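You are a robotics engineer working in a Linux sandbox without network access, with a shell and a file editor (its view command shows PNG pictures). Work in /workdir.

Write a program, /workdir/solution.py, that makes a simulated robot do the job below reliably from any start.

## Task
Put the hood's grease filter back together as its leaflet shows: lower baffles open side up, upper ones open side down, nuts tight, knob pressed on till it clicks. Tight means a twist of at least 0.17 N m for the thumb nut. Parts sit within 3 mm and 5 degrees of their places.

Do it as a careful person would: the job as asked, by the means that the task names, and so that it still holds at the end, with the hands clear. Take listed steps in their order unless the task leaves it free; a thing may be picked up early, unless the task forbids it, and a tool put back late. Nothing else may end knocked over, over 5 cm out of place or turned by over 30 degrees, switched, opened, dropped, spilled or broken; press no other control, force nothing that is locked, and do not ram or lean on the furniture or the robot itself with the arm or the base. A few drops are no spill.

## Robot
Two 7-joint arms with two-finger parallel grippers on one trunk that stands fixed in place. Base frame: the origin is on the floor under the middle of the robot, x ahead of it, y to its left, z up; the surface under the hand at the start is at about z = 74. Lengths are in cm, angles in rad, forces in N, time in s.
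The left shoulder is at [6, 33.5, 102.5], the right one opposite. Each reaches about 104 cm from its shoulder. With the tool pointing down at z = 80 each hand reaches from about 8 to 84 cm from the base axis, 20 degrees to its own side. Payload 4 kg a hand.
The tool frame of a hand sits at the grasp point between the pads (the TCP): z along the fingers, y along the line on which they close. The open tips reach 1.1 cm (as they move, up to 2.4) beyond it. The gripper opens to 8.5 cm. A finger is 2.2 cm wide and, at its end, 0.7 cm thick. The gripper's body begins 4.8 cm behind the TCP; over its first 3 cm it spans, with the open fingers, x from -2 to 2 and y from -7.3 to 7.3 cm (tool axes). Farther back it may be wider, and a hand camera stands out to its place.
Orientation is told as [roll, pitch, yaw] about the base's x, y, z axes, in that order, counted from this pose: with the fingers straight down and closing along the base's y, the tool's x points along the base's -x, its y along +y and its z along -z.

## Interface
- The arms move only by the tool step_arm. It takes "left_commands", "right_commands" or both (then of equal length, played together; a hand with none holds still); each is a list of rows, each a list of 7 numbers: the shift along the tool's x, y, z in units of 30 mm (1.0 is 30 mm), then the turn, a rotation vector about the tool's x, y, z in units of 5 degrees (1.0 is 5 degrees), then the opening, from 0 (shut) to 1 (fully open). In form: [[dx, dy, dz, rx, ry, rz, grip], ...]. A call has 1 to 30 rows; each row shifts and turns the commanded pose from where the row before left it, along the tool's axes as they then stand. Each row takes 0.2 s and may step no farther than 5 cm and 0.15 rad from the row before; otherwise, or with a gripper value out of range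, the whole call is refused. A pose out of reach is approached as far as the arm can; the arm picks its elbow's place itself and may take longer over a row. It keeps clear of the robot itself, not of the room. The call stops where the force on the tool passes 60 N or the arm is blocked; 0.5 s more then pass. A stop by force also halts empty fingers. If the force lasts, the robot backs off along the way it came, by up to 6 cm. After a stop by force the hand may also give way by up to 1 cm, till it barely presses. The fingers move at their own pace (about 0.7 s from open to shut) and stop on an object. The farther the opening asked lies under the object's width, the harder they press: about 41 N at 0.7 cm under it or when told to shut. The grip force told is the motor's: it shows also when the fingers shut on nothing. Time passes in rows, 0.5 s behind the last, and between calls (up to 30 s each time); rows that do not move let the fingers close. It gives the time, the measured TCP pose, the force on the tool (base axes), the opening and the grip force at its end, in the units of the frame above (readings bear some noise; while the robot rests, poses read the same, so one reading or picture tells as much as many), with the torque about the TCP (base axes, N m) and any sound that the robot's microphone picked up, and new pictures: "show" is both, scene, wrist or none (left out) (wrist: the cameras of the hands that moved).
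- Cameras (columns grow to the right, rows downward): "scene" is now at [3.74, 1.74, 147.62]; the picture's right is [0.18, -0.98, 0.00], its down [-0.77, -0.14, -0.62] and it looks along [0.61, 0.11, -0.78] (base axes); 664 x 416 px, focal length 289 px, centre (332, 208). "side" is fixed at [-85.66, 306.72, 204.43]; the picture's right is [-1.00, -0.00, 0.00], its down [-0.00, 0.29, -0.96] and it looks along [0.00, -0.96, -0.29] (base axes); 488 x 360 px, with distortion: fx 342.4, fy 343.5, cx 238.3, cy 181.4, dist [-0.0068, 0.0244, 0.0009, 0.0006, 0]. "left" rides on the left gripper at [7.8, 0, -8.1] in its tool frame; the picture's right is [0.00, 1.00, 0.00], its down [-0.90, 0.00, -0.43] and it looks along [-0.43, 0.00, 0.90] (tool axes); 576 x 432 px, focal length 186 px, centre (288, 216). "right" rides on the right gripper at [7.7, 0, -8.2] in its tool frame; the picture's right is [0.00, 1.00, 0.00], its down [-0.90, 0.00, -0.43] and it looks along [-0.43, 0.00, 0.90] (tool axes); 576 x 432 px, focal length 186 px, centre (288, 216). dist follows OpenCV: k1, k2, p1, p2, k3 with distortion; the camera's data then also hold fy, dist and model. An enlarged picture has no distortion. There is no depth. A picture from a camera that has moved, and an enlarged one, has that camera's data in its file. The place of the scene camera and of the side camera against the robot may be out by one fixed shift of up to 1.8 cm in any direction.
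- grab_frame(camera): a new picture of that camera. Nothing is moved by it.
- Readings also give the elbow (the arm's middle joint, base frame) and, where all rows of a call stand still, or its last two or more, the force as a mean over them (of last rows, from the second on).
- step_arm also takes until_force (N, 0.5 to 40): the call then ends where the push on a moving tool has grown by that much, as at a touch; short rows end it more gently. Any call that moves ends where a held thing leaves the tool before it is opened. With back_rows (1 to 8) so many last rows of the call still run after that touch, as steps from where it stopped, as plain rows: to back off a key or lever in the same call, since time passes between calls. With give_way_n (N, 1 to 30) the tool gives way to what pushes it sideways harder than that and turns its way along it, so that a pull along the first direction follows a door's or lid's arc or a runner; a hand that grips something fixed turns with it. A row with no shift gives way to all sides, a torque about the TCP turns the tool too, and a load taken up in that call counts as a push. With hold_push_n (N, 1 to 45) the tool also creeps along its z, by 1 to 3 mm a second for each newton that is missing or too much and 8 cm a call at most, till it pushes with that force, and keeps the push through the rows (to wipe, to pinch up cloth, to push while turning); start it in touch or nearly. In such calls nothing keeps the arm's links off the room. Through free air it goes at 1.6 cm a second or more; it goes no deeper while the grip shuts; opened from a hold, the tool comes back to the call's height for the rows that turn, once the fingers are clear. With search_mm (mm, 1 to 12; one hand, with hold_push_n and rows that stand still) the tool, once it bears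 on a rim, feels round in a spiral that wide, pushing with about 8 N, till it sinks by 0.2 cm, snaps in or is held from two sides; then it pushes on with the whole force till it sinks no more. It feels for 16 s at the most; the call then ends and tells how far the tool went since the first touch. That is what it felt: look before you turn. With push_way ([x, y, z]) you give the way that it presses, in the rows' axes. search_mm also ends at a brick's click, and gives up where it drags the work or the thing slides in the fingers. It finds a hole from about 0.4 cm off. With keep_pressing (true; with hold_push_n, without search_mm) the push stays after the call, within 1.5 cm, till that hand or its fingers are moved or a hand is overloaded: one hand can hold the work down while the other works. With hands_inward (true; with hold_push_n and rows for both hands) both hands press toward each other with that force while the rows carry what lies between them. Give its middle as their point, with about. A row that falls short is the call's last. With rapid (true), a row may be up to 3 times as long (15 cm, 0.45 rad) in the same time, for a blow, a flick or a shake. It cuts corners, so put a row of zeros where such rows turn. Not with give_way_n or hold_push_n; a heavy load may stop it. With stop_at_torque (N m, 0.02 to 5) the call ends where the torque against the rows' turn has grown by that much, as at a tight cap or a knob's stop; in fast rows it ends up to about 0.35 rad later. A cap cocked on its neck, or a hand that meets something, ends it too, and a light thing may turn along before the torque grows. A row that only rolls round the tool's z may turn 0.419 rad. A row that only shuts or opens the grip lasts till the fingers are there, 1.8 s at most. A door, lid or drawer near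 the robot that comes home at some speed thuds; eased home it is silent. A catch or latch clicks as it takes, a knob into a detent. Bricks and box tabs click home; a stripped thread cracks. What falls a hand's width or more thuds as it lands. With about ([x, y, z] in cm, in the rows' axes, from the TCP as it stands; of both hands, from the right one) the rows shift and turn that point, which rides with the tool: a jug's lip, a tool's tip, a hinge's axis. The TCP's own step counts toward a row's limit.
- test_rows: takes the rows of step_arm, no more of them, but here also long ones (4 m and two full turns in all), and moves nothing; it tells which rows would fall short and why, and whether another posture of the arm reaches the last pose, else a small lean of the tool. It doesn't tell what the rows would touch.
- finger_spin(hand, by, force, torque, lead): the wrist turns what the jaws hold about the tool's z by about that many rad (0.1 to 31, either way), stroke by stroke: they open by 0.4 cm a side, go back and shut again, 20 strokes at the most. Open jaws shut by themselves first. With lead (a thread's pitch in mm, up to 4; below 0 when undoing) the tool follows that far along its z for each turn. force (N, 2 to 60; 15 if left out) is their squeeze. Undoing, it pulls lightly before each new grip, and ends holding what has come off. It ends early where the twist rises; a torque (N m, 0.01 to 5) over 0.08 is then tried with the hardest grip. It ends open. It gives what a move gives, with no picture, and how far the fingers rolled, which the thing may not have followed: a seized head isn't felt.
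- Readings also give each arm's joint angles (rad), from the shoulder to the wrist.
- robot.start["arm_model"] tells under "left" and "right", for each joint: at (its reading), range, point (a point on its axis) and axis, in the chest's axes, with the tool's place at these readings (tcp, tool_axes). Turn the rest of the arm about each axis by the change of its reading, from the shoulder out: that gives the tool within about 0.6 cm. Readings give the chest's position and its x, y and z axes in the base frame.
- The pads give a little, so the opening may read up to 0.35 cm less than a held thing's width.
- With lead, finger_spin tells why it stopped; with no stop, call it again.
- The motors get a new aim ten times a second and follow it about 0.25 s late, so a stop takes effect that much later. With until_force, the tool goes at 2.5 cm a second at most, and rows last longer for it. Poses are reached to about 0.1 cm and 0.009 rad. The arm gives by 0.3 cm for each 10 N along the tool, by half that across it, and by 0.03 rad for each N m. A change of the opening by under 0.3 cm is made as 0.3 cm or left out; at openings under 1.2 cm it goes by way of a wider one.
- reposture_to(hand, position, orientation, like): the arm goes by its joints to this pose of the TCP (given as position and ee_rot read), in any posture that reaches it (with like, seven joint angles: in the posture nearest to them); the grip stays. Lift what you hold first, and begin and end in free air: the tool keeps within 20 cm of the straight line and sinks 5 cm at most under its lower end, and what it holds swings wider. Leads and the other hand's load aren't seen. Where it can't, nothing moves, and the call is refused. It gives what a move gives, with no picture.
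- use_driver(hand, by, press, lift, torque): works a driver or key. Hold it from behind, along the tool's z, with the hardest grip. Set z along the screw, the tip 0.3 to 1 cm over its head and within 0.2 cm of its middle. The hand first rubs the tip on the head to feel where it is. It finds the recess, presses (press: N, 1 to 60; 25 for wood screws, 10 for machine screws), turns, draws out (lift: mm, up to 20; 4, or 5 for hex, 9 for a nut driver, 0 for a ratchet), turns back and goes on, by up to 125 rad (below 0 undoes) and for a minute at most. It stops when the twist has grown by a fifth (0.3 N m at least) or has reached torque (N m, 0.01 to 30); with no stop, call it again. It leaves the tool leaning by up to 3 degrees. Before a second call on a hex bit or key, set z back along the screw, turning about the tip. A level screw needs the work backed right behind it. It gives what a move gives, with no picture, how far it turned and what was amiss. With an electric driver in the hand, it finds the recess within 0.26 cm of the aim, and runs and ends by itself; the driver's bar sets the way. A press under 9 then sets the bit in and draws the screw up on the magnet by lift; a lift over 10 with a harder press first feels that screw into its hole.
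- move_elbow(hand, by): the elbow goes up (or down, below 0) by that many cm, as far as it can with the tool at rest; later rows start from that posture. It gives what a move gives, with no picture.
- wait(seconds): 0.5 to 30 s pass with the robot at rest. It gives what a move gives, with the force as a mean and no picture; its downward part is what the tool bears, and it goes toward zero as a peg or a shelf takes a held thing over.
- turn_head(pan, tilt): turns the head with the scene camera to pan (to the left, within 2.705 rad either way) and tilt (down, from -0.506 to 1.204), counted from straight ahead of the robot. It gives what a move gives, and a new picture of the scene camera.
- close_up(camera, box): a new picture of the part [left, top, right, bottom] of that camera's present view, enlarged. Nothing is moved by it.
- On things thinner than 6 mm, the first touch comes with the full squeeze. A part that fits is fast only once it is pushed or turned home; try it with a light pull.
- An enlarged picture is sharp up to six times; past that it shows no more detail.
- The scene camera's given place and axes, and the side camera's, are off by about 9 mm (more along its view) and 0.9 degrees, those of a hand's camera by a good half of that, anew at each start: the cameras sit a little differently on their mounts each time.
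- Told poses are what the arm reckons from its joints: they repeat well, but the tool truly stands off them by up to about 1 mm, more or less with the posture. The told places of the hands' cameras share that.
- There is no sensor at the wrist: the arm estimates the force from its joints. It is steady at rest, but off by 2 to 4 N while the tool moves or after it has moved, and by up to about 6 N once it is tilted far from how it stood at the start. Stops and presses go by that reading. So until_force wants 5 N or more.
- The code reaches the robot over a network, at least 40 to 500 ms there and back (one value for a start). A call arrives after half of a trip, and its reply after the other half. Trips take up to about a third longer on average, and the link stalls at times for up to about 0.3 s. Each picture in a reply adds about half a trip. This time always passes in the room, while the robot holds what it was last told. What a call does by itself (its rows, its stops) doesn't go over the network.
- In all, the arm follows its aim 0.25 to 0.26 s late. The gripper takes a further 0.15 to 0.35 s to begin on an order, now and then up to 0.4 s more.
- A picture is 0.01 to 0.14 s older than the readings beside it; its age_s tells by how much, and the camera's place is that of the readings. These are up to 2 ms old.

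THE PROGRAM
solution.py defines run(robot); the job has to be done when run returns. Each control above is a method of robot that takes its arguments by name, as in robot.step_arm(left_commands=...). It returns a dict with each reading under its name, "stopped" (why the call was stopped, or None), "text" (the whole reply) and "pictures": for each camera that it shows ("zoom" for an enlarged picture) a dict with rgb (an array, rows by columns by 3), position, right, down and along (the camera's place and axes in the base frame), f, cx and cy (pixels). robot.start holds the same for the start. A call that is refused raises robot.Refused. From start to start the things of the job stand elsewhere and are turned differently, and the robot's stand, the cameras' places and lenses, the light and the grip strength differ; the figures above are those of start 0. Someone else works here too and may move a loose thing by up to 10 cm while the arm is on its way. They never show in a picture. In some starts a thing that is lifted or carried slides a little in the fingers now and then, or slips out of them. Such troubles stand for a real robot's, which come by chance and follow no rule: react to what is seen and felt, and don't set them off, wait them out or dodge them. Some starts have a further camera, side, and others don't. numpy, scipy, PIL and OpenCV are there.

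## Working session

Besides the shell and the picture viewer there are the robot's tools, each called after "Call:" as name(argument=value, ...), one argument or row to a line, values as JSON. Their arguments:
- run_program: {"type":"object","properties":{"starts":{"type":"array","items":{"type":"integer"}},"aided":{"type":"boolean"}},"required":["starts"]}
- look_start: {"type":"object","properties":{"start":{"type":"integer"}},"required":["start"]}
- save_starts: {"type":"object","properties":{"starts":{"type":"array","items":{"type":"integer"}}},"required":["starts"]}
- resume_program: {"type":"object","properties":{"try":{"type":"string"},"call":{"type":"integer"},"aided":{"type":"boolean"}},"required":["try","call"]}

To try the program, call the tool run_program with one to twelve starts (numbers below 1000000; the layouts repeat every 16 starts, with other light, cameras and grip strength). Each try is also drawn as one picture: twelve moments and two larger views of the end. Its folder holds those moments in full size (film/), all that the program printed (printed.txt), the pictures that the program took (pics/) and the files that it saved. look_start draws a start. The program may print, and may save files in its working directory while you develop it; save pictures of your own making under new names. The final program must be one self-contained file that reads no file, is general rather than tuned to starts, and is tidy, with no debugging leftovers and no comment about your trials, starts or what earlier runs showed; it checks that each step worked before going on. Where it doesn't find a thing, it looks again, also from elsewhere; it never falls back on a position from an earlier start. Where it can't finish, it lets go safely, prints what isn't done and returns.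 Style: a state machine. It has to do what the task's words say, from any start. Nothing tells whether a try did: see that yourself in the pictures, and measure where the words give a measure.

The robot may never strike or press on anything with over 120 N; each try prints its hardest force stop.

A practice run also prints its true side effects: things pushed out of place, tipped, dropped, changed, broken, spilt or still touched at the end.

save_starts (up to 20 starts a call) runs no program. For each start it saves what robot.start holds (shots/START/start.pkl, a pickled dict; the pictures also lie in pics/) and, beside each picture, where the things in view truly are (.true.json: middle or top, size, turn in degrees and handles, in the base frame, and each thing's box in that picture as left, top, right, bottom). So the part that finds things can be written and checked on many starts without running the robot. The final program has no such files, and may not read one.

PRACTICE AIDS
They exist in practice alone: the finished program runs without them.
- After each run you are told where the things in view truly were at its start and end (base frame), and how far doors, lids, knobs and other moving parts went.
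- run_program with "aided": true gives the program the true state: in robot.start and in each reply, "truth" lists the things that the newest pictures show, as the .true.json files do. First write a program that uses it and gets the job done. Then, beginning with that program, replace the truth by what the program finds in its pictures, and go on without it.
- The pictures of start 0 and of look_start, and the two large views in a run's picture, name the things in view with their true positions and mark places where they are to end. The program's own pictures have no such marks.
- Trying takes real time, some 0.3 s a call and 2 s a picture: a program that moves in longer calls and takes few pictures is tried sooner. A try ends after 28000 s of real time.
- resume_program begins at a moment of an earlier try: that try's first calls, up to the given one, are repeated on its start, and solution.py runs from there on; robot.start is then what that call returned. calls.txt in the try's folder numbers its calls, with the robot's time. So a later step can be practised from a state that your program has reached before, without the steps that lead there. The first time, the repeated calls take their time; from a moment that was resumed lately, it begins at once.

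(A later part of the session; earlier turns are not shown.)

```bash
cd /workdir; cat src/e_arm.py
```

```text
# ------------------------------------------------------------------ the arms

FULL_OPENING = 8.53
TIP = 2.4
TOUCH = 7
CARRY_Z = BOARD_Z + 5.3
DOWNWARD, TOLD_AXES = np.diag([1.0, -1.0, -1.0]), np.diag([-1.0, 1.0, -1.0])


def hand_pose(tips, heading, lean=0.0):
    """The TCP's pose with the fingertips here, the camera toward the heading and the fingers leaning that way."""
    return pose(tips, turn(heading * UP) @ turn([0, -lean, 0]) @ DOWNWARD) @ pose([0, 0, -TIP])


def tips_of(tool):
    return placed(tool, [0, 0, TIP])


def drawn_back(tool, length):
    return tool @ pose([0, 0, -length])


def swing_and_heading(tool):
    """The tool's lean from straight down as a rotation vector, and its heading once that lean is undone."""
    axis = np.array([tool[1, 2], -tool[0, 2], 0])
    return unit(axis) * lean_of(tool), np.arctan2(tool[1, 0] + tool[0, 1], tool[0, 0] - tool[1, 1])


def lean_of(tool):
    return np.pi - tilt_of(tool)


class Arm:
    """One arm: it keeps track of the commanded pose and turns target poses into rows."""

    NEAREST, REACH, WRIST_LENGTH, ELBOW_ROOM = 30.0, 72.5, 31.0, 38.0
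    ROLL_RANGE, LEAN_RANGE = 2.55, 1.1

    def __init__(self, robot, name):
        self.robot, self.name = robot, name
        self.side = 1 if name == "left" else -1
        self.shoulder = np.array([6, 33.5 * self.side, 102.5])
        self.reply = robot.start
        self.aim, self.opening = self.tool, min(self.width, FULL_OPENING)
        self.mount_error, self.wood_tint = np.eye(4), None
        self.camera_mount = inv(self.tool) @ View(robot.start["pictures"][name]).told
        self.rest, self.rest_angles = hand_pose((46, 37 * self.side, 99), 0), None
        self.stuck = False

    def reading(self, name):
        return self.reply[f"{self.name}_{name}"]

    @property
    def tool(self):
        axes = Rotation.from_euler("xyz", self.reading("ee_rot")).as_matrix() @ TOLD_AXES
        return pose(self.reading("position"), axes)

    @property
    def width(self):
        return self.reading("gripper_width")

    def bearing(self, tool):
        return np.arctan2(tool[1, 3] - self.shoulder[1], tool[0, 3] - self.shoulder[0])

    def roll(self, tool, near=0.0):
        """The heading against the arm's own direction, which is about what the last joint takes."""
        return near + wrapped(swing_and_heading(tool)[1] - self.bearing(tool) - near)

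    def stretch(self, tool):
        return norm(placed(tool, [0, 0, -self.WRIST_LENGTH]) - self.shoulder)

    def elbow_swing(self):
        """How far the elbow has swung outward from the upright plane through the shoulder and the wrist."""
        wrist = placed(self.tool, [0, 0, -self.WRIST_LENGTH])
        return self.side * unit(np.cross(UP, wrist - self.shoulder)) @ (self.reading("elbow") - self.shoulder)

    def strain(self, *tools):
        """How awkward the worst of these poses is; infinite if one is out of reach."""
        stretches, roll = [self.stretch(tool) for tool in tools], max(abs(self.roll(tool)) for tool in tools)
        if (min(stretches) < self.NEAREST or max(stretches) > self.REACH
                or roll > self.ROLL_RANGE or max(map(lean_of, tools)) > self.LEAN_RANGE):
            return np.inf
        crossing = max(0, *(-self.side * tool[1, 3] for tool in tools))
        return (max(stretches) / self.REACH) ** 12 + (roll / self.ROLL_RANGE) ** 4 + crossing / 15

    def within_reach(self, tool):
        """The pose, moved toward the shoulder or away from it as far as needed."""
        way = placed(tool, [0, 0, -self.WRIST_LENGTH]) - self.shoulder
        least, most = np.sqrt(np.maximum(np.square([self.NEAREST, self.REACH - 1]) - way[2] ** 2, 0))
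        out = norm(way[:2])
        return pose(unit(way * [1, 1, 0]) * (np.clip(out, max(least, way[2] + 5), most) - out)) @ tool

    def path(self, targets, stride):
        """Poses through the targets, with the tips on straight lines and the roll kept off its limit."""
        roll = self.roll(self.aim, near=-self.side * self.reading("joint angles")[6])
        stops = []
        for tool in (self.aim, *targets):
            straight_on = not stops or abs(self.roll(tool, near=roll) - roll) < 0.5
            roll = self.roll(tool, near=roll if straight_on else 0)
            stops.append(np.r_[tips_of(tool), swing_and_heading(tool)[0], self.bearing(tool) + roll])
        poses = []
        for start, end in zip(stops, stops[1:]):
            step = end - start
            count = int(max(norm(step[:3]) / stride, (norm(step[3:6]) + abs(step[6])) / 0.12)) + 1
            poses += [pose(at[:3], turn(at[3:6])) @ hand_pose((0, 0, 0), at[6])
                      for at in np.linspace(start, end, count + 1)[1:]]
        return poses

    def run_rows(self, poses, **options):
        """Runs the rows through these poses and goes on from where the tool then is. Tells whether they ended
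        at a touch that was asked for."""
        steps = [inv(a) @ b for a, b in zip([self.aim, *poses], poses)]
        rows = [[*map(float, step[:3, 3] / 3), *map(float, np.degrees(turn_vector(step)) / 5),
                 float(self.opening / FULL_OPENING)] for step in steps]
        self.reply = self.robot.step_arm(**{f"{self.name}_commands": rows}, **options)
        self.aim, stopped = self.tool, self.reply["stopped"]
        if stopped and "as much as was asked" not in stopped:
            raise Trouble(stopped)
        return bool(stopped)

    def play(self, poses, **options):
        """Like run_rows, but the last pose has to be reached, and stays the aim."""
        if self.run_rows(poses, **options):
            return True
        miss = norm(self.tool[:3, 3] - poses[-1][:3, 3])
        if miss > 1 or norm(turn_vector(self.tool @ inv(poses[-1]))) > 0.1:
            self.stuck = True
            raise Trouble(f"the {self.name} arm fell short of its aim")
        if miss < 0.5:
            self.aim = poses[-1]
        return False

    def move(self, *targets, stride=3.5, rest=0, **options):
        """Moves through the targets. Tells whether a touch that was asked for ended the move.

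        Turning the hand swings the elbow out toward the walls, so it is done in stages with a check after each.
        """
        poses = self.path(targets, stride)
        poses += poses[-1:] * rest
        turning = [2 * norm(a[:3, 2] - b[:3, 2]) + norm(turn_vector(inv(a) @ b))
                   for a, b in zip([self.aim, *poses], poses)]
        effort = np.cumsum(np.maximum(np.divide(turning, 1.3), 1 / (28 if options else 20)))
        stages = np.ceil(effort / effort[-1] * np.ceil(effort[-1]))
        for stage in np.unique(stages):
            if self.play(list(np.array(poses)[stages == stage]), **options):
                return True
            swing = self.elbow_swing()
            too_far_out = swing > 2 and self.side * self.reading("elbow")[1] > self.ELBOW_ROOM
            if (too_far_out or abs(swing) > 12) and self.tool[2, 3] > BOARD_Z + 7:
                self.raise_elbow()
        return False

    def settle(self, target):
        """Moves to the target through free air, and corrects the aim if it has drifted."""
        self.move(target, stride=1.5, rest=1)
        shift, twist = tips_of(self.tool) - tips_of(target), turn_vector(self.tool @ inv(target))
        if abs(shift).max() > 0.07 or abs(twist).max() > 0.007:
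            self.aim = self.tool
            self.play([target] * 2)

    def set_opening(self, opening):
        self.opening = opening
        self.play([self.aim])

    def close_on(self, tool, width):
        """Brings the open fingers in along their own axis and shuts them on something of this width."""
        self.settle(drawn_back(tool, 1.8))
        if self.move(tool, stride=0.6, until_force=TOUCH + 2) and norm(self.tool[:3, 3] - tool[:3, 3]) > 0.25:
            raise Trouble("the fingers met something on their way in")
        self.set_opening(0)
        if not max(width - 0.45, width / 3) < self.width < width + 0.25:
            raise Trouble(f"the fingers hold {self.width} cm, not {width:.1f} cm")

    def press(self, force):
        """Pushes along the fingers with this force and draws back. Tells whether a click was heard."""
        self.run_rows([self.aim] * 20, hold_push_n=force)
        heard = "heard" in self.reply["text"]
        self.draw_back()
        return heard

    def draw_back(self):
        self.run_rows([drawn_back(self.aim, length) for length in (1.5, 3, 4.5, 4.5)])

    def raise_elbow(self):
        self.reply = self.robot.move_elbow(hand=self.name, by=15)

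    def reposture(self, tool, angles):
        """Goes to about this pose in free air by the joints, in the posture nearest to these angles."""
        orientation = Rotation.from_matrix(tool[:3, :3] @ TOLD_AXES).as_euler("xyz").tolist()
        for rise in (0, 0.3, 0.6, 0.9, 3):
            try:
                self.reply = self.robot.reposture_to(hand=self.name, position=raised(tool, rise)[:3, 3].tolist(),
                                                     orientation=orientation, like=list(angles))
            except self.robot.Refused:
                continue
            self.aim, self.stuck = self.tool, False
            return
        raise Trouble(f"the {self.name} arm finds no way to its aim")

    def straighten(self):
        """Brings the hand upright over everything on the bench, by the joints if it is stuck or leans far."""
        by_joints = self.rest_angles and (self.stuck or lean_of(self.aim) > self.LEAN_RANGE)
        rise = max(CARRY_Z + (7 if by_joints else 3) - tips_of(self.aim)[2], 0)
        self.run_rows(self.path([raised(self.aim, rise)], 3.5))
        if by_joints:
            self.reposture(self.within_reach(hand_pose(tips_of(drawn_back(self.aim, 8)), 0)), self.rest_angles)
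        else:
            self.move(hand_pose(tips_of(self.aim), swing_and_heading(self.aim)[1]))

    def park(self):
        """Lets go, and goes to the resting pose. Joints that have wound up go back to the first resting posture."""
        if norm(self.aim[:3, 3] - self.rest[:3, 3]) < 1:
            return
        if self.opening < self.width - 0.1:
            self.set_opening(max(self.width + 0.6, 1.25))
        self.draw_back()
        self.straighten()
        self.move(self.rest)
        self.rest_angles = self.rest_angles or self.reading("joint angles")
        if abs(np.subtract(self.reading("joint angles"), self.rest_angles)).max() > 1.8:
            self.reposture(self.rest, self.rest_angles)

    def spin(self, **options):
        """Turns what is between the jaws, stroke by stroke. Gives the reason why that stopped, if any."""
        self.reply = self.robot.finger_spin(hand=self.name, **options)
        self.aim, self.opening = self.tool, self.width
        return self.reply["stopped"] or ""

    def look(self, points=None):
        """A picture from the hand's camera, enlarged to these points if there are any."""
        if points is None:
            picture = self.robot.grab_frame(camera=self.name)["pictures"][self.name]
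        else:
            picture = self.robot.close_up(camera=self.name, box=self.box_round(points))["pictures"]["zoom"]
        return View(picture, self.mount_error, Thing(gripper_shape(round(self.width, 1)), self.tool), self.wood_tint)

    def box_round(self, points):
        whole = View(self.robot.start["pictures"][self.name])
        whole.camera = self.tool @ self.camera_mount @ self.mount_error
        pixels = np.clip(whole.project(points), 0, whole.size)
        low, high = pixels.min(axis=0), pixels.max(axis=0)
        size = whole.size * np.clip(1.1 * ((high - low) / whole.size).max(), 0.2, 1)
        corner = np.clip((low + high - size) / 2, 0, whole.size - size)
        return [int(round(value)) for value in (*corner, *(corner + size))]

    def look_at(self, thing, margin):
        corners = np.array(list(itertools.product(SIDES, SIDES, [0]))) * margin
        return self.look((thing.points()[::5, None] + corners).reshape(-1, 3))

    def viewpoint(self, point, distance, heading=0.0, lean=0.3):
        """The pose from which the camera sees the point clear of the fingers."""
        tool = hand_pose((0, 0, 0), heading, lean)
        camera = tool @ self.camera_mount
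        sight = camera[:3, :3] @ [0, -0.31, 0.95]
        return self.within_reach(pose(point - distance * sight - camera[:3, 3]) @ tool)
```

```bash
cd /workdir; cat src/g_job.py | sed -n 1,330p
```

```text
# ------------------------------------------------------------------ the job

NUT_TORQUE = 0.24
KNOB_FORCES = (36, 45, 45)
SURE, FAIR = 0.72, 0.55
# Where the hands meet to turn a part over, and about the joint angles that keep the elbows high there.
MEETING, MEETING_ANGLES = np.array([50, 10, TABLE_Z + 17]), (0, 1.1, 0, 1.9, -1.5, 1.4, 1.5)
MOST_TROUBLES, MOST_ROUNDS = 30, 120


class Job:
    """The state machine. Each state is a method that returns the next state, or raises Trouble."""

    def __init__(self, robot):
        self.arms = [Arm(robot, name) for name in ("left", "right")]
        self.frame = self.home = self.bench = self.knob_side = None
        self.seats, self.loose, self.missing, self.tried, self.hunted = [], [], [], [], []
        self.surveys = self.rounds = self.troubles = 0
        # The part in work, its seat (None while it is only moved aside), its poses before and after,
        # the planned grip, and the TCP's pose in the part's axes while the part is held.
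        self.part = self.seat = self.origin = self.target = self.grip = self.hold = None

    # -------------------------------------------------------------- what is where

    def seated(self, seat):
        return Thing(seat.shape, self.frame.pose @ seat.place)

    def knob_pin(self, side):
        return Thing(KNOB_PIN, self.frame.pose @ level((0, STUD_Y * side, RIM_Z)))

    def assembly(self, but=None):
        parts = (self.seated(seat) for seat in self.seats if seat.filled and seat is not but)
        return [self.frame, self.knob_pin(self.knob_side), *parts]

    def screens(self, thing):
        """What may hide some of the thing from a camera."""
        things = [*self.assembly(), *(part for part in self.loose if not part.shape.round)]
        near = (other for other in things if other.distance([thing.position])[0] < thing.shape.radius + 4)
        return [self.bench.board, *(other for other in near if other is not thing)]

    def obstacles(self):
        return [self.bench.surroundings, self.bench.board, *self.assembly(), *self.loose]

    def surplus(self, *shapes):
        """How many more such parts are known to lie about than there are empty seats for them."""
        return (sum(part.shape in shapes for part in self.loose)
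                - sum(seat.shape in shapes and not seat.filled for seat in self.seats))

    def lacking(self, shape):
        return self.surplus(*kinds_of(shape)) < 0

    def serves(self, part):
        """Whether the part is one for the seat in work, if need be once it is turned over."""
        shape = self.seat.shape
        return part.shape is shape or (part.shape in kinds_of(shape) and self.surplus(part.shape) > 0)

    def work_place(self):
        """Where the frame lies during the work: near enough for the far studs, and still on the board."""
        room = self.bench.half_size[0] + placed(inv(self.bench.pose), self.home[:3, 3])[0] - WALL_X
        for draw in np.arange(0, room + 0.4, 0.2):
            place = self.home @ pose([-draw, 0, 0])
            far_studs = [(arm, placed(place, [STUD_X, STUD_Y * arm.side, CARRY_Z - BOARD_Z])) for arm in self.arms]
            if max(arm.stretch(hand_pose(stud, 0)) for arm, stud in far_studs) < Arm.REACH - 4:
                break
        return place

    def lane(self):
        """The room that the frame takes, on its way to its work place too."""
        ends = [placed(inv(self.home) @ place, FRAME.points) for place in (self.frame.pose, self.work_place())]
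        low, high = np.min(ends, axis=(0, 1)), np.max(ends, axis=(0, 1))
        return Thing(Shape([(low[0], high[0], low[1], high[1], -2, 12)]), self.home)

    def in_the_way(self, part, lane):
        """Whether the part lies in the frame's lane, or on top of something."""
        return lane.distance(part.points()).min() < 1.2 or part.middle[2] > BOARD_Z + part.shape.height / 2 + 0.4

    def inward(self):
        """The way from the seat to the frame's middle, in the frame's axes."""
        return np.arctan2(-self.seat.place[1, 3], -self.seat.place[0, 3])

    def height_over_target(self):
        return (self.arm.tool @ inv(self.hold))[2, 3] - self.target[2, 3]

    def lies_in(self, part, seat):
        """Whether a baffle or a bar lies in this seat, or a nut or the knob sits on the tip of its stud or lower."""
        heights = np.arange(0, seat.entry, 0.1) if part.shape.round else [0]
        return part.shape is seat.shape and min(part.stray(raised(self.seated(seat).pose, z)) for z in heights) < 0.45

    def tries(self, part):
        return sum(norm(part.position - spot) < 2 for spot in self.tried)

    def hunts(self, part):
        return sum(norm(part.middle - spot) < 1 for spot in self.hunted)

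    def fill(self, seat):
        self.loose.remove(self.part)
        self.part, seat.filled, seat.done = None, True, not seat.shape.round

    # -------------------------------------------------------------- moves that several states use

    def use(self, arm):
        if arm is not self.arm:
            self.arm.park()
        self.arm = arm

    @property
    def other_arm(self):
        return next(arm for arm in self.arms if arm is not self.arm)

    def travel(self, target, opening):
        """Takes the empty hand to the target over everything on the bench."""
        arm = self.arm
        over = [raised(tool, max(CARRY_Z + 1.5 - tips_of(tool)[2], 0)) for tool in (arm.aim, target)]
        if over[0][2, 3] > arm.aim[2, 3] + 2:
            arm.move(over[0])
        arm.opening = opening
        arm.move(*over, target, rest=2)

    def carry(self, target):
        """Lifts the held part and takes it over the target."""
        self.arm.move(at_carry_height(self.arm.aim, self.hold), stride=1.2)
        self.arm.move(at_carry_height(target @ self.hold, self.hold), stride=2.5, rest=2)

    def lower_onto(self, target):
        """Lowers the held part till it is at the target or touches something."""
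        self.arm.move(raised(target, -0.25) @ self.hold, stride=0.25, until_force=TOUCH)

    def let_go(self):
        self.part.pose, self.hold = self.arm.tool @ inv(self.hold), None
        self.arm.set_opening(self.grip.release)

    # -------------------------------------------------------------- looks that several states use

    def find_frame(self):
        """Looks for the frame over a wide area, from several places if need be."""
        arm, shape = self.arm, frame_with([seat for seat in self.seats if seat.filled])
        expected = self.frame.pose if self.frame else level((68, 0, BOARD_Z))
        guesses = [(Thing(shape, expected), (0.6, 0.6, 0, 0, 0, 0.04))]
        guesses += [(Thing(shape, expected @ pose([x, y, 0])), (3, 3, 0, 0, 0, 0.08))
                    for y in (0, 9, -9, 18, -18) for x in (3, -3, 9, -9)]
        for side in (0, 10, -10):
            self.travel(arm.viewpoint(expected[:3, 3] + [0, side, 0], 36, lean=0.25), FULL_OPENING)
            seen, share = best_fit(guesses, [arm.look()], [], enough=0.62)
            if share > 0.45:
                self.frame = Thing(FRAME, seen.pose)
                return
        raise Trouble("the frame was not found")

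    def see_frame(self, around=None, spread=0.3):
        """Takes the frame's pose from a new picture, of its whole or of the part around a point."""
        points = self.frame.points()
        view = self.arm.look(points if around is None else points[norm(points - around, axis=1) < 14])
        expected = Thing(FRAME, level((*self.frame.position[:2], BOARD_Z), yaw_of(self.frame.pose)))
        seen, share = fit(expected, [view], (spread, spread, 0.05, 0.002, 0.002, spread / 20), self.screens(self.frame))
        if share < 0.5:
            raise Trouble("the frame is not where it was")
        self.frame.pose = seen.pose

    def see_knob_pin(self, side):
        """The share of the edges of the knob's pin that show on this side of the frame."""
        pin = self.knob_pin(side)
        self.travel(self.arm.viewpoint(pin.position, 18, lean=0.55), FULL_OPENING)
        return fit(pin, [self.arm.look_at(pin, 1.5)], (0.06, 0.06, 0.02, 0, 0, 0), [self.frame])[1]

    def see_held_part(self):
        """Takes the part's pose in the hand from a new picture, as it may slide. Tells whether it was seen."""
        arm, shape = self.arm, self.part.shape
        expected = Thing(shape, arm.tool @ inv(self.hold))
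        spreads = ([(0.12, 0.05, 0.15, 0.005, 0.02, 0), (0.4, 0.05, 0.4, 0.005, 0.15, 0)] if shape.round else
                   [(0.2, 0.06, 0.12, 0.005, 0.012, 0.006), (0.8, 0.1, 0.4, 0.01, 0.1, 0.01)])
        seen, share = best_fit([(expected, spread) for spread in spreads], [arm.look_at(expected, 0.5)], [], SURE)
        if share > FAIR:
            self.part.pose, self.hold = seen.pose, inv(seen.pose) @ arm.tool
        return share > FAIR

    def aim_at_seat(self):
        """Looks at the held part and at the frame, and renews the target from that."""
        if not self.see_held_part():
            raise Trouble(f"the {NAMES[self.part.shape]} is not as it was taken")
        in_frame = inv(self.frame.pose) @ self.target
        self.see_frame(around=self.part.position)
        self.target = self.frame.pose @ in_frame

    def look_down_on(self, part, margin):
        """Two pictures of the part from above, from either side, and after each trouble from other places."""
        heading = 0.6 * np.sin(2 * self.troubles) if part.shape.round else wrapped(yaw_of(part.pose), np.pi)
        self.use(max(self.arms, key=lambda arm: arm.side * part.position[1] + 15 * (arm is self.arm)))
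        above = self.arm.viewpoint(part.position, 19 if part.shape.round else 23, heading, 0.15)
        views = []
        for side in SIDES:
            self.travel(self.arm.within_reach(above @ pose([0, side * (5 + self.troubles % 3), 0])), 5)
            views.append(self.arm.look_at(part, margin))
        return views

    def see_over_seat(self):
        """The nut or the knob that was left on its seat, and its height over that seat."""
        seat = self.seat
        place = self.seated(seat).pose
        tools = [hand_pose(place[:3, 3] + (seat.shape.height + 1.6) * UP, self.inward() + aside)
                 for aside in (0, 0.5, -0.5, 1, -1)]
        arm, tool = min(itertools.product(self.arms, tools),
                        key=lambda way: way[0].strain(way[1]) + (way[0] is not self.arm))
        self.use(arm)
        self.travel(tool, 2 * seat.shape.half_width + 1.3)
        self.see_frame(around=place[:3, 3], spread=0.6)
        expected = Thing(seat.shape, raised(self.seated(seat).pose, 0.2))
        seen, share = fit(expected, [arm.look_at(expected, 0.8)], (0.1, 0.1, 0.3, 0.03, 0.03, 0), self.assembly(seat))
        print("over seat", (inv(self.seated(seat).pose) @ seen.pose)[:3, 3].round(2), round(tilt_of(seen.pose), 3))
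        if share < FAIR or not self.lies_in(seen, seat):
            self.missing.append(expected)
            seat.filled = False
            raise Trouble(f"the {NAMES[seat.shape]} has left its seat")
        return seen, seen.position[2] - self.seated(seat).position[2]

    # -------------------------------------------------------------- states: getting to know the bench

    def prepare(self):
        """Finds the frame, and learns from it how each hand's camera sits and how it renders colours."""
        for arm in self.arms:
            arm.raise_elbow()
        self.other_arm.park()
        self.find_frame()
        for arm in self.arms:
            self.use(arm)
            views = []
            for heading, lean in ((0, 0.4), (1.3 * arm.side, 0.1), (-1.3 * arm.side, 0.3), (0, 0)):
                self.travel(arm.viewpoint(self.frame.position, 25 + self.troubles, heading, lean), FULL_OPENING)
                views.append(arm.look(self.frame.points()))
            mount_error, frame_pose, consistent = calibrate(self.frame, views, [])
            if not consistent:
                raise Trouble(f"the {arm.name} camera's views of the frame disagree")
            arm.mount_error, self.frame.pose = mount_error, frame_pose
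            for view in views:
                view.camera = view.told @ mount_error
            arm.wood_tint = wood_tint(self.frame, views[0])
        self.knob_side = max(SIDES, key=self.see_knob_pin)
        self.home = level((*self.frame.position[:2], BOARD_Z), yaw_of(self.frame.pose))
        self.seats = leaflet_seats(self.knob_side)
        return self.survey

    def survey(self):
        """Maps the bench and the loose parts, each time from somewhat other places."""
        if self.surveys:
            self.find_frame()
        shift = 3 * np.array([np.sin(2 * self.surveys), np.sin(3 * self.surveys), 0])
        self.surveys += 1
        views = []
        for arm in sorted(self.arms, key=lambda arm: arm is not self.arm):
            self.use(arm)
            for x, y, lean in ((-6, 28, 0.25), (-27, 22, 0.05)):
                station = self.home[:3, 3] + [x, y * arm.side, 26] + shift
                self.travel(arm.within_reach(hand_pose(station, 0, lean)), FULL_OPENING)
                views.append(arm.look())
        if not self.bench:
            plan = Plan(views)
            self.bench = Bench(plan.patch("wood", 0.75), plan.patch("table", 4))
        before, self.loose = self.loose, loose_parts(views, self.bench, self.assembly())
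        # The survey doesn't show what has fallen on the frame or on other parts.
        self.missing += [part for part in before if not any(
            new.shape in kinds_of(part.shape) and norm(part.middle - new.middle) < 1.5 for new in self.loose)]
        print("loose", [(NAMES[part.shape][:7], part.position.round(1).tolist()) for part in self.loose])
        return self.survey if self.surveys < 3 and not self.tried and any(map(self.lacking, NAMES)) else self.choose

    def choose(self):
        """Decides what comes next."""
        self.rounds += 1
        seat, self.seat, lane = next((seat for seat in self.seats if not seat.done), None), None, self.lane()
        if not seat:
            return self.return_frame
        if self.rounds > MOST_ROUNDS:
            return self.finish
        self.missing = [part for part in self.missing if self.lacking(part.shape) and self.hunts(part) < 6]
        if self.missing:
            self.part = min(self.missing, key=self.hunts)
            return self.hunt
        parts = [part for part in self.loose if self.in_the_way(part, lane) and self.tries(part) < 5]
        if not parts:
            if not any(seat.filled for seat in self.seats) and self.frame.stray(self.work_place()) > 1.5:
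                return self.draw_frame
            self.seat = seat
            if seat.filled:
                return self.check_nut if seat.shape is NUT else self.press_knob
            parts = list(filter(self.serves, self.loose))
        if not parts:
            self.part = self.seated(seat)
            return self.hunt
        place = self.seated(seat).position if self.seat else self.frame.position
        self.part = min(parts, key=lambda part: (self.tries(part) + (part.shape is not seat.shape),
                                                 part.shape.round, norm(part.position - place)))
        return self.examine

    def examine(self):
        """Settles what the chosen part is and how it lies."""
        part = self.part
        seen, share = identify(part, self.look_down_on(part, 2.2), self.bench, self.screens(part))
        if share < SURE:
            self.loose.remove(part)
            self.missing.append(part)
            return self.hunt
        part.shape, part.pose = seen.shape, seen.pose
        return self.judge

    def hunt(self):
        """Looks for a part that has fallen or been moved: about its last place, on the frame, then farther off."""
        shape, last, count = self.part.shape, self.part.middle, self.hunts(self.part)
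        self.hunted.append(last)
        places = [last, self.frame.position, *(last + 12 * turn(k * np.pi / 2 * UP)[:, 0] for k in (2, 1, -1, 0))]
        part = Thing(shape, level((*places[count % len(places)][:2], BOARD_Z), yaw_of(self.part.pose) + count // 2))
        views = self.look_down_on(part, 13 if shape.round else 8)
        frame, share = fit(self.frame, views, (0.2, 0.2, 0.05, 0.002, 0.002, 0.01), self.screens(self.frame))
        if share > 0.5:
            self.frame.pose = frame.pose
        known = [*self.assembly(), *self.loose]
        if shape.round:
            part.pose = Hunt(views, known).spot(part)
            views = self.look_down_on(part, 2.2)
        self.part = Hunt(views, known).find(part)
        self.loose.append(self.part)
        return self.judge

    def judge(self):
        """Decides what becomes of the part that was examined. It is turned over only after a second look."""
        part = self.part
        self.tried.append(part.position)
        for seat in self.seats:
            if not seat.filled and self.lies_in(part, seat):
                self.fill(seat)
                return self.choose
        if self.in_the_way(part, self.lane()):
```

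```bash
cd /workdir; cat src/g_job.py | sed -n 331,640p
```

```text
            self.seat = None
        elif not (self.seat and self.serves(part) and (part.shape is self.seat.shape or self.tries(part) > 1)):
            return self.choose
        return self.pick_up

    # -------------------------------------------------------------- states: moving the frame

    def slide_frame(self, place, handle, width):
        """Takes the frame by the handle (a point in its axes) and slides it along the board to the place."""
        holds = [hand_pose(handle + 1.1 * np.sin(lean) * UP, side * np.pi / 2, lean)
                 for side in SIDES for lean in (0.2, 0.35)]
        arm, hold = min(itertools.product(self.arms, holds),
                        key=lambda way: way[0].strain(self.frame.pose @ way[1], place @ way[1]))
        self.use(arm)
        self.travel(drawn_back(self.frame.pose @ hold, APPROACH + 2), width + 1.4)
        self.see_frame(spread=0.6)
        arm.close_on(self.frame.pose @ hold, width)
        goal = place @ hold
        arm.move(raised(goal, arm.aim[2, 3] - goal[2, 3]), stride=0.5, until_force=30)
        self.frame.pose = arm.tool @ inv(hold)
        arm.set_opening(width + 1.4)
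        arm.move(drawn_back(arm.aim, APPROACH + 2), rest=2)
        self.see_frame(spread=0.8)
        if self.frame.stray(place) > 1.5:
            raise Trouble("the frame did not slide to its place")

    def draw_frame(self):
        self.slide_frame(self.work_place(), np.array([-WALL_X, 0, 0.9]), 0.35)
        return self.choose

    def return_frame(self):
        self.slide_frame(self.home, np.array([-STUD_X, 0, RIM_Z + 0.25]), 2 * BAR.half_width)
        return self.finish

    # -------------------------------------------------------------- states: moving a part

    def seat_targets(self):
        """The part's poses in its seat. Over a stud or a pin the camera looks from the frame's middle."""
        place = self.seated(self.seat).pose
        if not self.seat.shape.round:
            return [(0, place @ level((0, 0, 0), yaw)) for yaw in (0, np.pi)]
        return [(abs(aside), place @ level((0, 0, 0), self.inward() + aside)) for aside in (0, 0.5, -0.5, 1, -1)]

    def aside_targets(self):
        """The part's poses on free ground near by, where both arms reach a small part. A part that has tipped
        over is turned as near to upright as the hand can bring it."""
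        part, shape = self.part, self.part.shape
        obstacles = [thing for thing in (self.lane(), *self.loose) if thing is not part]
        worst = max if shape.round else min
        spots = sorted(self.bench.free_spots(part, obstacles, room=3),
                       key=lambda spot: worst(arm.stretch(hand_pose(spot[:3, 3], 0)) for arm in self.arms) > 66)
        yaws, hinge, tilts = ((np.arange(8) * np.pi / 4, 1, (0.35, np.pi / 2)) if shape.round else
                              ((0, np.pi), 0, (0.8,)))
        tips = [0] + [side * tilt for tilt in tilts for side in SIDES if tilt < tilt_of(part.pose) - 0.3]
        places = [(0.2 * k, spot @ level((0, 0, 0), yaw)) for k, spot in enumerate(spots[:12:4]) for yaw in yaws]
        return [(cost + 8 * abs(tip), tipped_over(shape, place, tip * place[:3, hinge]))
                for cost, place in places for tip in tips]

    def plan_move(self):
        """The way to bring the part to its seat or to the other hand or, if it can't go there, to free ground."""
        part, failures = self.part, max(self.tries(self.part) - 2, 0)

        def way(grips, targets):
            return choose_grip(self.arms, part, grips, targets, self.obstacles(), failures)

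        plain = usual_grips(part.shape) if tilt_of(part.pose) < (0.25 if part.shape.round else 0.7) else []
        if self.seat:
            onward = way(plain, self.seat_targets() if part.shape is self.seat.shape else [(0, level(MEETING))])
            if onward:
                return onward
        self.seat, targets = None, self.aside_targets()
        return way(plain, targets) or way(awkward_grips(part), targets)

    def pick_up(self):
        """Takes the part and carries it over its target."""
        part, way = self.part, self.plan_move()
        if not way:
            return self.rake
        arm, self.grip, part.pose, self.target = way
        print("grip", NAMES[part.shape], arm.name, round(self.grip.cost, 2), round(self.grip.width, 2),
              round(tilt_of(part.pose), 2), self.target[:3, 3].round(1), round(tilt_of(self.target), 2))
        self.use(arm)
        self.travel(drawn_back(part.pose @ self.grip.hold, APPROACH), self.grip.opening)
        tipping = 0.04 if tilt_of(part.pose) > 0.05 else 0.003
        spread = (0.3, 0.3, 0.08 + 4 * tipping, tipping, tipping, 0 if part.shape.round else 0.015)
        seen, share = fit(part, [arm.look_at(part, 0.8)], spread, self.screens(part))
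        if share < FAIR:
            raise Trouble(f"the {NAMES[part.shape]} has moved")
        self.origin = part.pose = seen.pose
        arm.close_on(part.pose @ self.grip.hold, self.grip.width)
        self.hold = self.grip.hold
        self.carry(self.target)
        if not self.seat:
            return self.set_down
        if part.shape is not self.seat.shape:
            return self.turn_over
        return self.set_on_stud if part.shape is NUT else self.insert

    def turn_over(self):
        """The hands meet nose to nose, and the other hand takes the part by what was its underside."""
        giver, taker, part, shape = self.arm, self.other_arm, self.part, self.seat.shape
        if not self.see_held_part():
            raise Trouble(f"the {NAMES[part.shape]} is not as it was taken")
        given, taken = (pose(MEETING, turn([-arm.side * np.pi / 2, 0, 0])) @ pose(-shape.height / 2 * UP)
                        for arm in (giver, taker))
        giver.reposture(given @ self.hold, MEETING_ANGLES)
        giver.settle(given @ self.hold)
        fingers = hand_at(giver.tool, giver.width)
        grips = (grip for grip in usual_grips(shape) if lean_of(grip.hold) < 0.3)
        grip = min(grips, key=lambda way: way.cost - 10 * min(hand_at(taken @ way.hold, way.width).gap(fingers), 0.7))
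        tool = taken @ grip.hold
        taker.set_opening(grip.opening)
        taker.reposture(drawn_back(tool, 10), MEETING_ANGLES)
        taker.close_on(tool, grip.width)
        self.arm, self.seat, self.origin, self.grip, self.hold, part.shape = taker, None, None, grip, grip.hold, shape
        giver.park()
        taker.straighten()
        part.pose = level(MEETING)
        way = choose_grip([taker], part, [grip], self.aside_targets(), self.obstacles())
        if not way:
            raise Trouble(f"there is no room to put the {NAMES[shape]} down")
        self.target = way[-1]
        self.carry(self.target)
        return self.set_down

    def rake(self):
        """Draws a part that can't be gripped where it lies toward open ground, under the shut fingertips."""
        part = self.part
        others = [thing for thing in self.obstacles() if thing is not part]

        def freedom(way):
            gaps = [thing.distance(part.points() + share * way + 0.3 * UP) for thing in others for share in (0.5, 1)]
            return sum(np.minimum(gap, 3).mean() - 5 * (gap.min() < 0) for gap in gaps)

        way = max((3 * turn((yaw_of(part.pose) + k * np.pi / 4) * UP)[:, 0] for k in range(8)), key=freedom)
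        top = np.r_[part.middle[:2], part.points()[:, 2].max()]
        tools = [hand_pose(top, yaw_of(part.pose) + half_turn) for half_turn in (0, np.pi)]
        arm, tool = min(itertools.product(self.arms, tools), key=lambda way: way[0].strain(way[1]))
        self.use(arm)
        self.travel(raised(tool, 1.5), 0)
        arm.move(raised(tool, -1.5), stride=0.25, until_force=TOUCH - 1)
        arm.run_rows(arm.path([pose(way) @ arm.aim], 0.3), hold_push_n=4)
        part.pose = pose(way / 2) @ part.pose
        raise Trouble(f"the {NAMES[part.shape]} could not be gripped where it lay")

    def set_down(self):
        """Puts the held part on free ground."""
        seen = self.see_held_part()
        self.lower_onto(self.target)
        if seen and self.height_over_target() > 0.5:
            raise Trouble(f"something lies where the {NAMES[self.part.shape]} was to be put")
        self.let_go()
        self.arm.move(drawn_back(self.arm.aim, 3), stride=1.5)
        return self.choose

    def insert(self):
        """Lowers the held part over its pins till it lies in its seat."""
        arm, seat = self.arm, self.seat
        self.aim_at_seat()
        for _ in range(4):
            arm.settle(raised(self.target, seat.entry + 0.35) @ self.hold)
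            self.aim_at_seat()
            arm.settle(raised(self.target, seat.entry + 0.15) @ self.hold)
            self.lower_onto(self.target)
            print("height", round(self.height_over_target(), 2))
            if self.height_over_target() < (0.6 if seat.shape is KNOB else 0.3):
                self.let_go()
                return self.check_seat
        raise Trouble(f"the {NAMES[seat.shape]} does not go into its seat")

    def check_seat(self):
        """Sees from above whether the part that was let go lies in its seat."""
        arm, seat, part = self.arm, self.seat, self.part
        arm.move(raised(arm.aim, 4), stride=1.5, rest=2)
        if part.shape is not KNOB:
            self.see_frame()
            expected = self.seated(seat)
            seen, share = fit(expected, [arm.look_at(part, 1)], (0.2, 0.2, 0.25, 0.02, 0.03, 0.02), self.assembly())
            print("stray", round(seen.stray(expected.pose), 2), share)
            if share < FAIR or not self.lies_in(seen, seat):
                raise Trouble(f"the {NAMES[part.shape]} does not lie in its seat")
        self.fill(seat)
        return self.choose

    # -------------------------------------------------------------- states: making things fast

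    def set_on_stud(self):
        """Sets the held nut on its stud, with the wrist wound back for the first turn."""
        arm = self.arm
        self.aim_at_seat()
        self.target = self.target @ level((0, 0, 0), 2.3 - arm.roll(arm.aim))
        arm.move(at_carry_height(self.target @ self.hold, self.hold))
        arm.settle(raised(self.target, self.seat.entry + 0.2) @ self.hold)
        arm.move(self.target @ self.hold, stride=0.15, until_force=TOUCH - 1)
        print("height", round(self.height_over_target(), 2))
        self.fill(self.seat)
        return self.start_thread

    def start_thread(self):
        """Gives the nut between the fingers most of a turn under a light push."""
        arm, hold, self.hold = self.arm, self.hold, None
        for _ in range(2):
            nut = arm.aim @ inv(hold)
            turns = [nut @ level((0, 0, 0), -angle) @ hold for angle in 0.14 * np.arange(1, 18)]
            arm.run_rows(turns, hold_push_n=5)
        return self.tighten

    def tighten(self):
        """Spins the nut between the fingers down till it takes the torque."""
        for _ in range(4):
            stopped = self.arm.spin(by=31, force=15, torque=NUT_TORQUE, lead=1)
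            self.seat.forced = "rose to the torque" in stopped
            if stopped:
                break
        self.arm.set_opening(2 * NUT.half_width + 1.3)
        return self.check_nut

    def check_nut(self):
        """A nut is tight if it took the torque and lies on the bar. If not, the fingers go round it again."""
        seat = self.seat
        nut, height = self.see_over_seat()
        if seat.forced and height < 0.3:
            seat.done = True
            return self.choose
        seat.efforts += 1
        if seat.efforts > 4:
            return self.finish
        arm, grip = self.arm, next(round_grips(NUT))
        heading = swing_and_heading(arm.aim)[1] + 2.3 - arm.roll(arm.aim)
        arm.close_on(level(nut.position, heading) @ grip.hold, grip.width)
        if seat.forced:
            arm.spin(by=-4, force=15, lead=-1)
            arm.set_opening(grip.opening)
            seat.forced = False
            return self.check_nut
        if height < 0.4:
            return self.tighten
        self.hold = grip.hold
        return self.start_thread

    def press_knob(self):
        """Presses on the knob's head with shut fingers till it clicks."""
        seat = self.seat
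        knob, height = self.see_over_seat()
        if seat.forced and height < 0.3:
            seat.done = True
            return self.choose
        if seat.efforts == len(KNOB_FORCES):
            return self.finish
        arm = self.arm
        arm.opening = 0
        arm.settle(hand_pose(placed(knob.pose, [0, 0, KNOB.height + 0.9]), swing_and_heading(arm.aim)[1]))
        seat.efforts += 1
        seat.forced = arm.press(KNOB_FORCES[seat.efforts - 1])
        return self.press_knob

    # -------------------------------------------------------------- states: trouble and the end

    def recover(self):
        """Gets the hands clear. A part that is still held goes back to where it was taken from or, failing that,
        straight down."""
        arm = self.arm
        self.other_arm.park()
        arm.run_rows([arm.aim] * 2)
        if self.hold is not None and arm.width > self.grip.width / 3:
            origin, self.origin = self.origin, None
            if origin is None:
                arm.straighten()
                origin = raised(arm.aim @ inv(self.hold), TABLE_Z + 0.5 - tips_of(arm.aim)[2])
            else:
                self.carry(origin)
            self.lower_onto(origin)
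            self.let_go()
        elif self.hold is not None:
            self.part.pose, self.hold = arm.tool @ inv(self.hold), None
        arm.park()
        if self.troubles > MOST_TROUBLES:
            return self.finish
        return self.survey if self.seats else self.prepare

    def finish(self):
        self.arm.park()

    def report(self):
        undone = [NAMES[seat.shape] for seat in self.seats if not seat.done] if self.seats else ["the whole filter"]
        if self.seats and self.frame.stray(self.home) > 3:
            undone.append("pushing the frame back")
        print("Not done: " + ", ".join(undone) if undone else "Done: the filter is together.")


def run(robot):
    job = Job(robot)
    state = job.prepare
    while state:
        try:
            print("state", state.__name__)
            state = state()
        except (Trouble, robot.Refused) as trouble:
            print(f"Trouble: {trouble}")
            job.troubles += 1
            state = job.recover if job.troubles < MOST_TROUBLES + 5 else None
    job.report()
```

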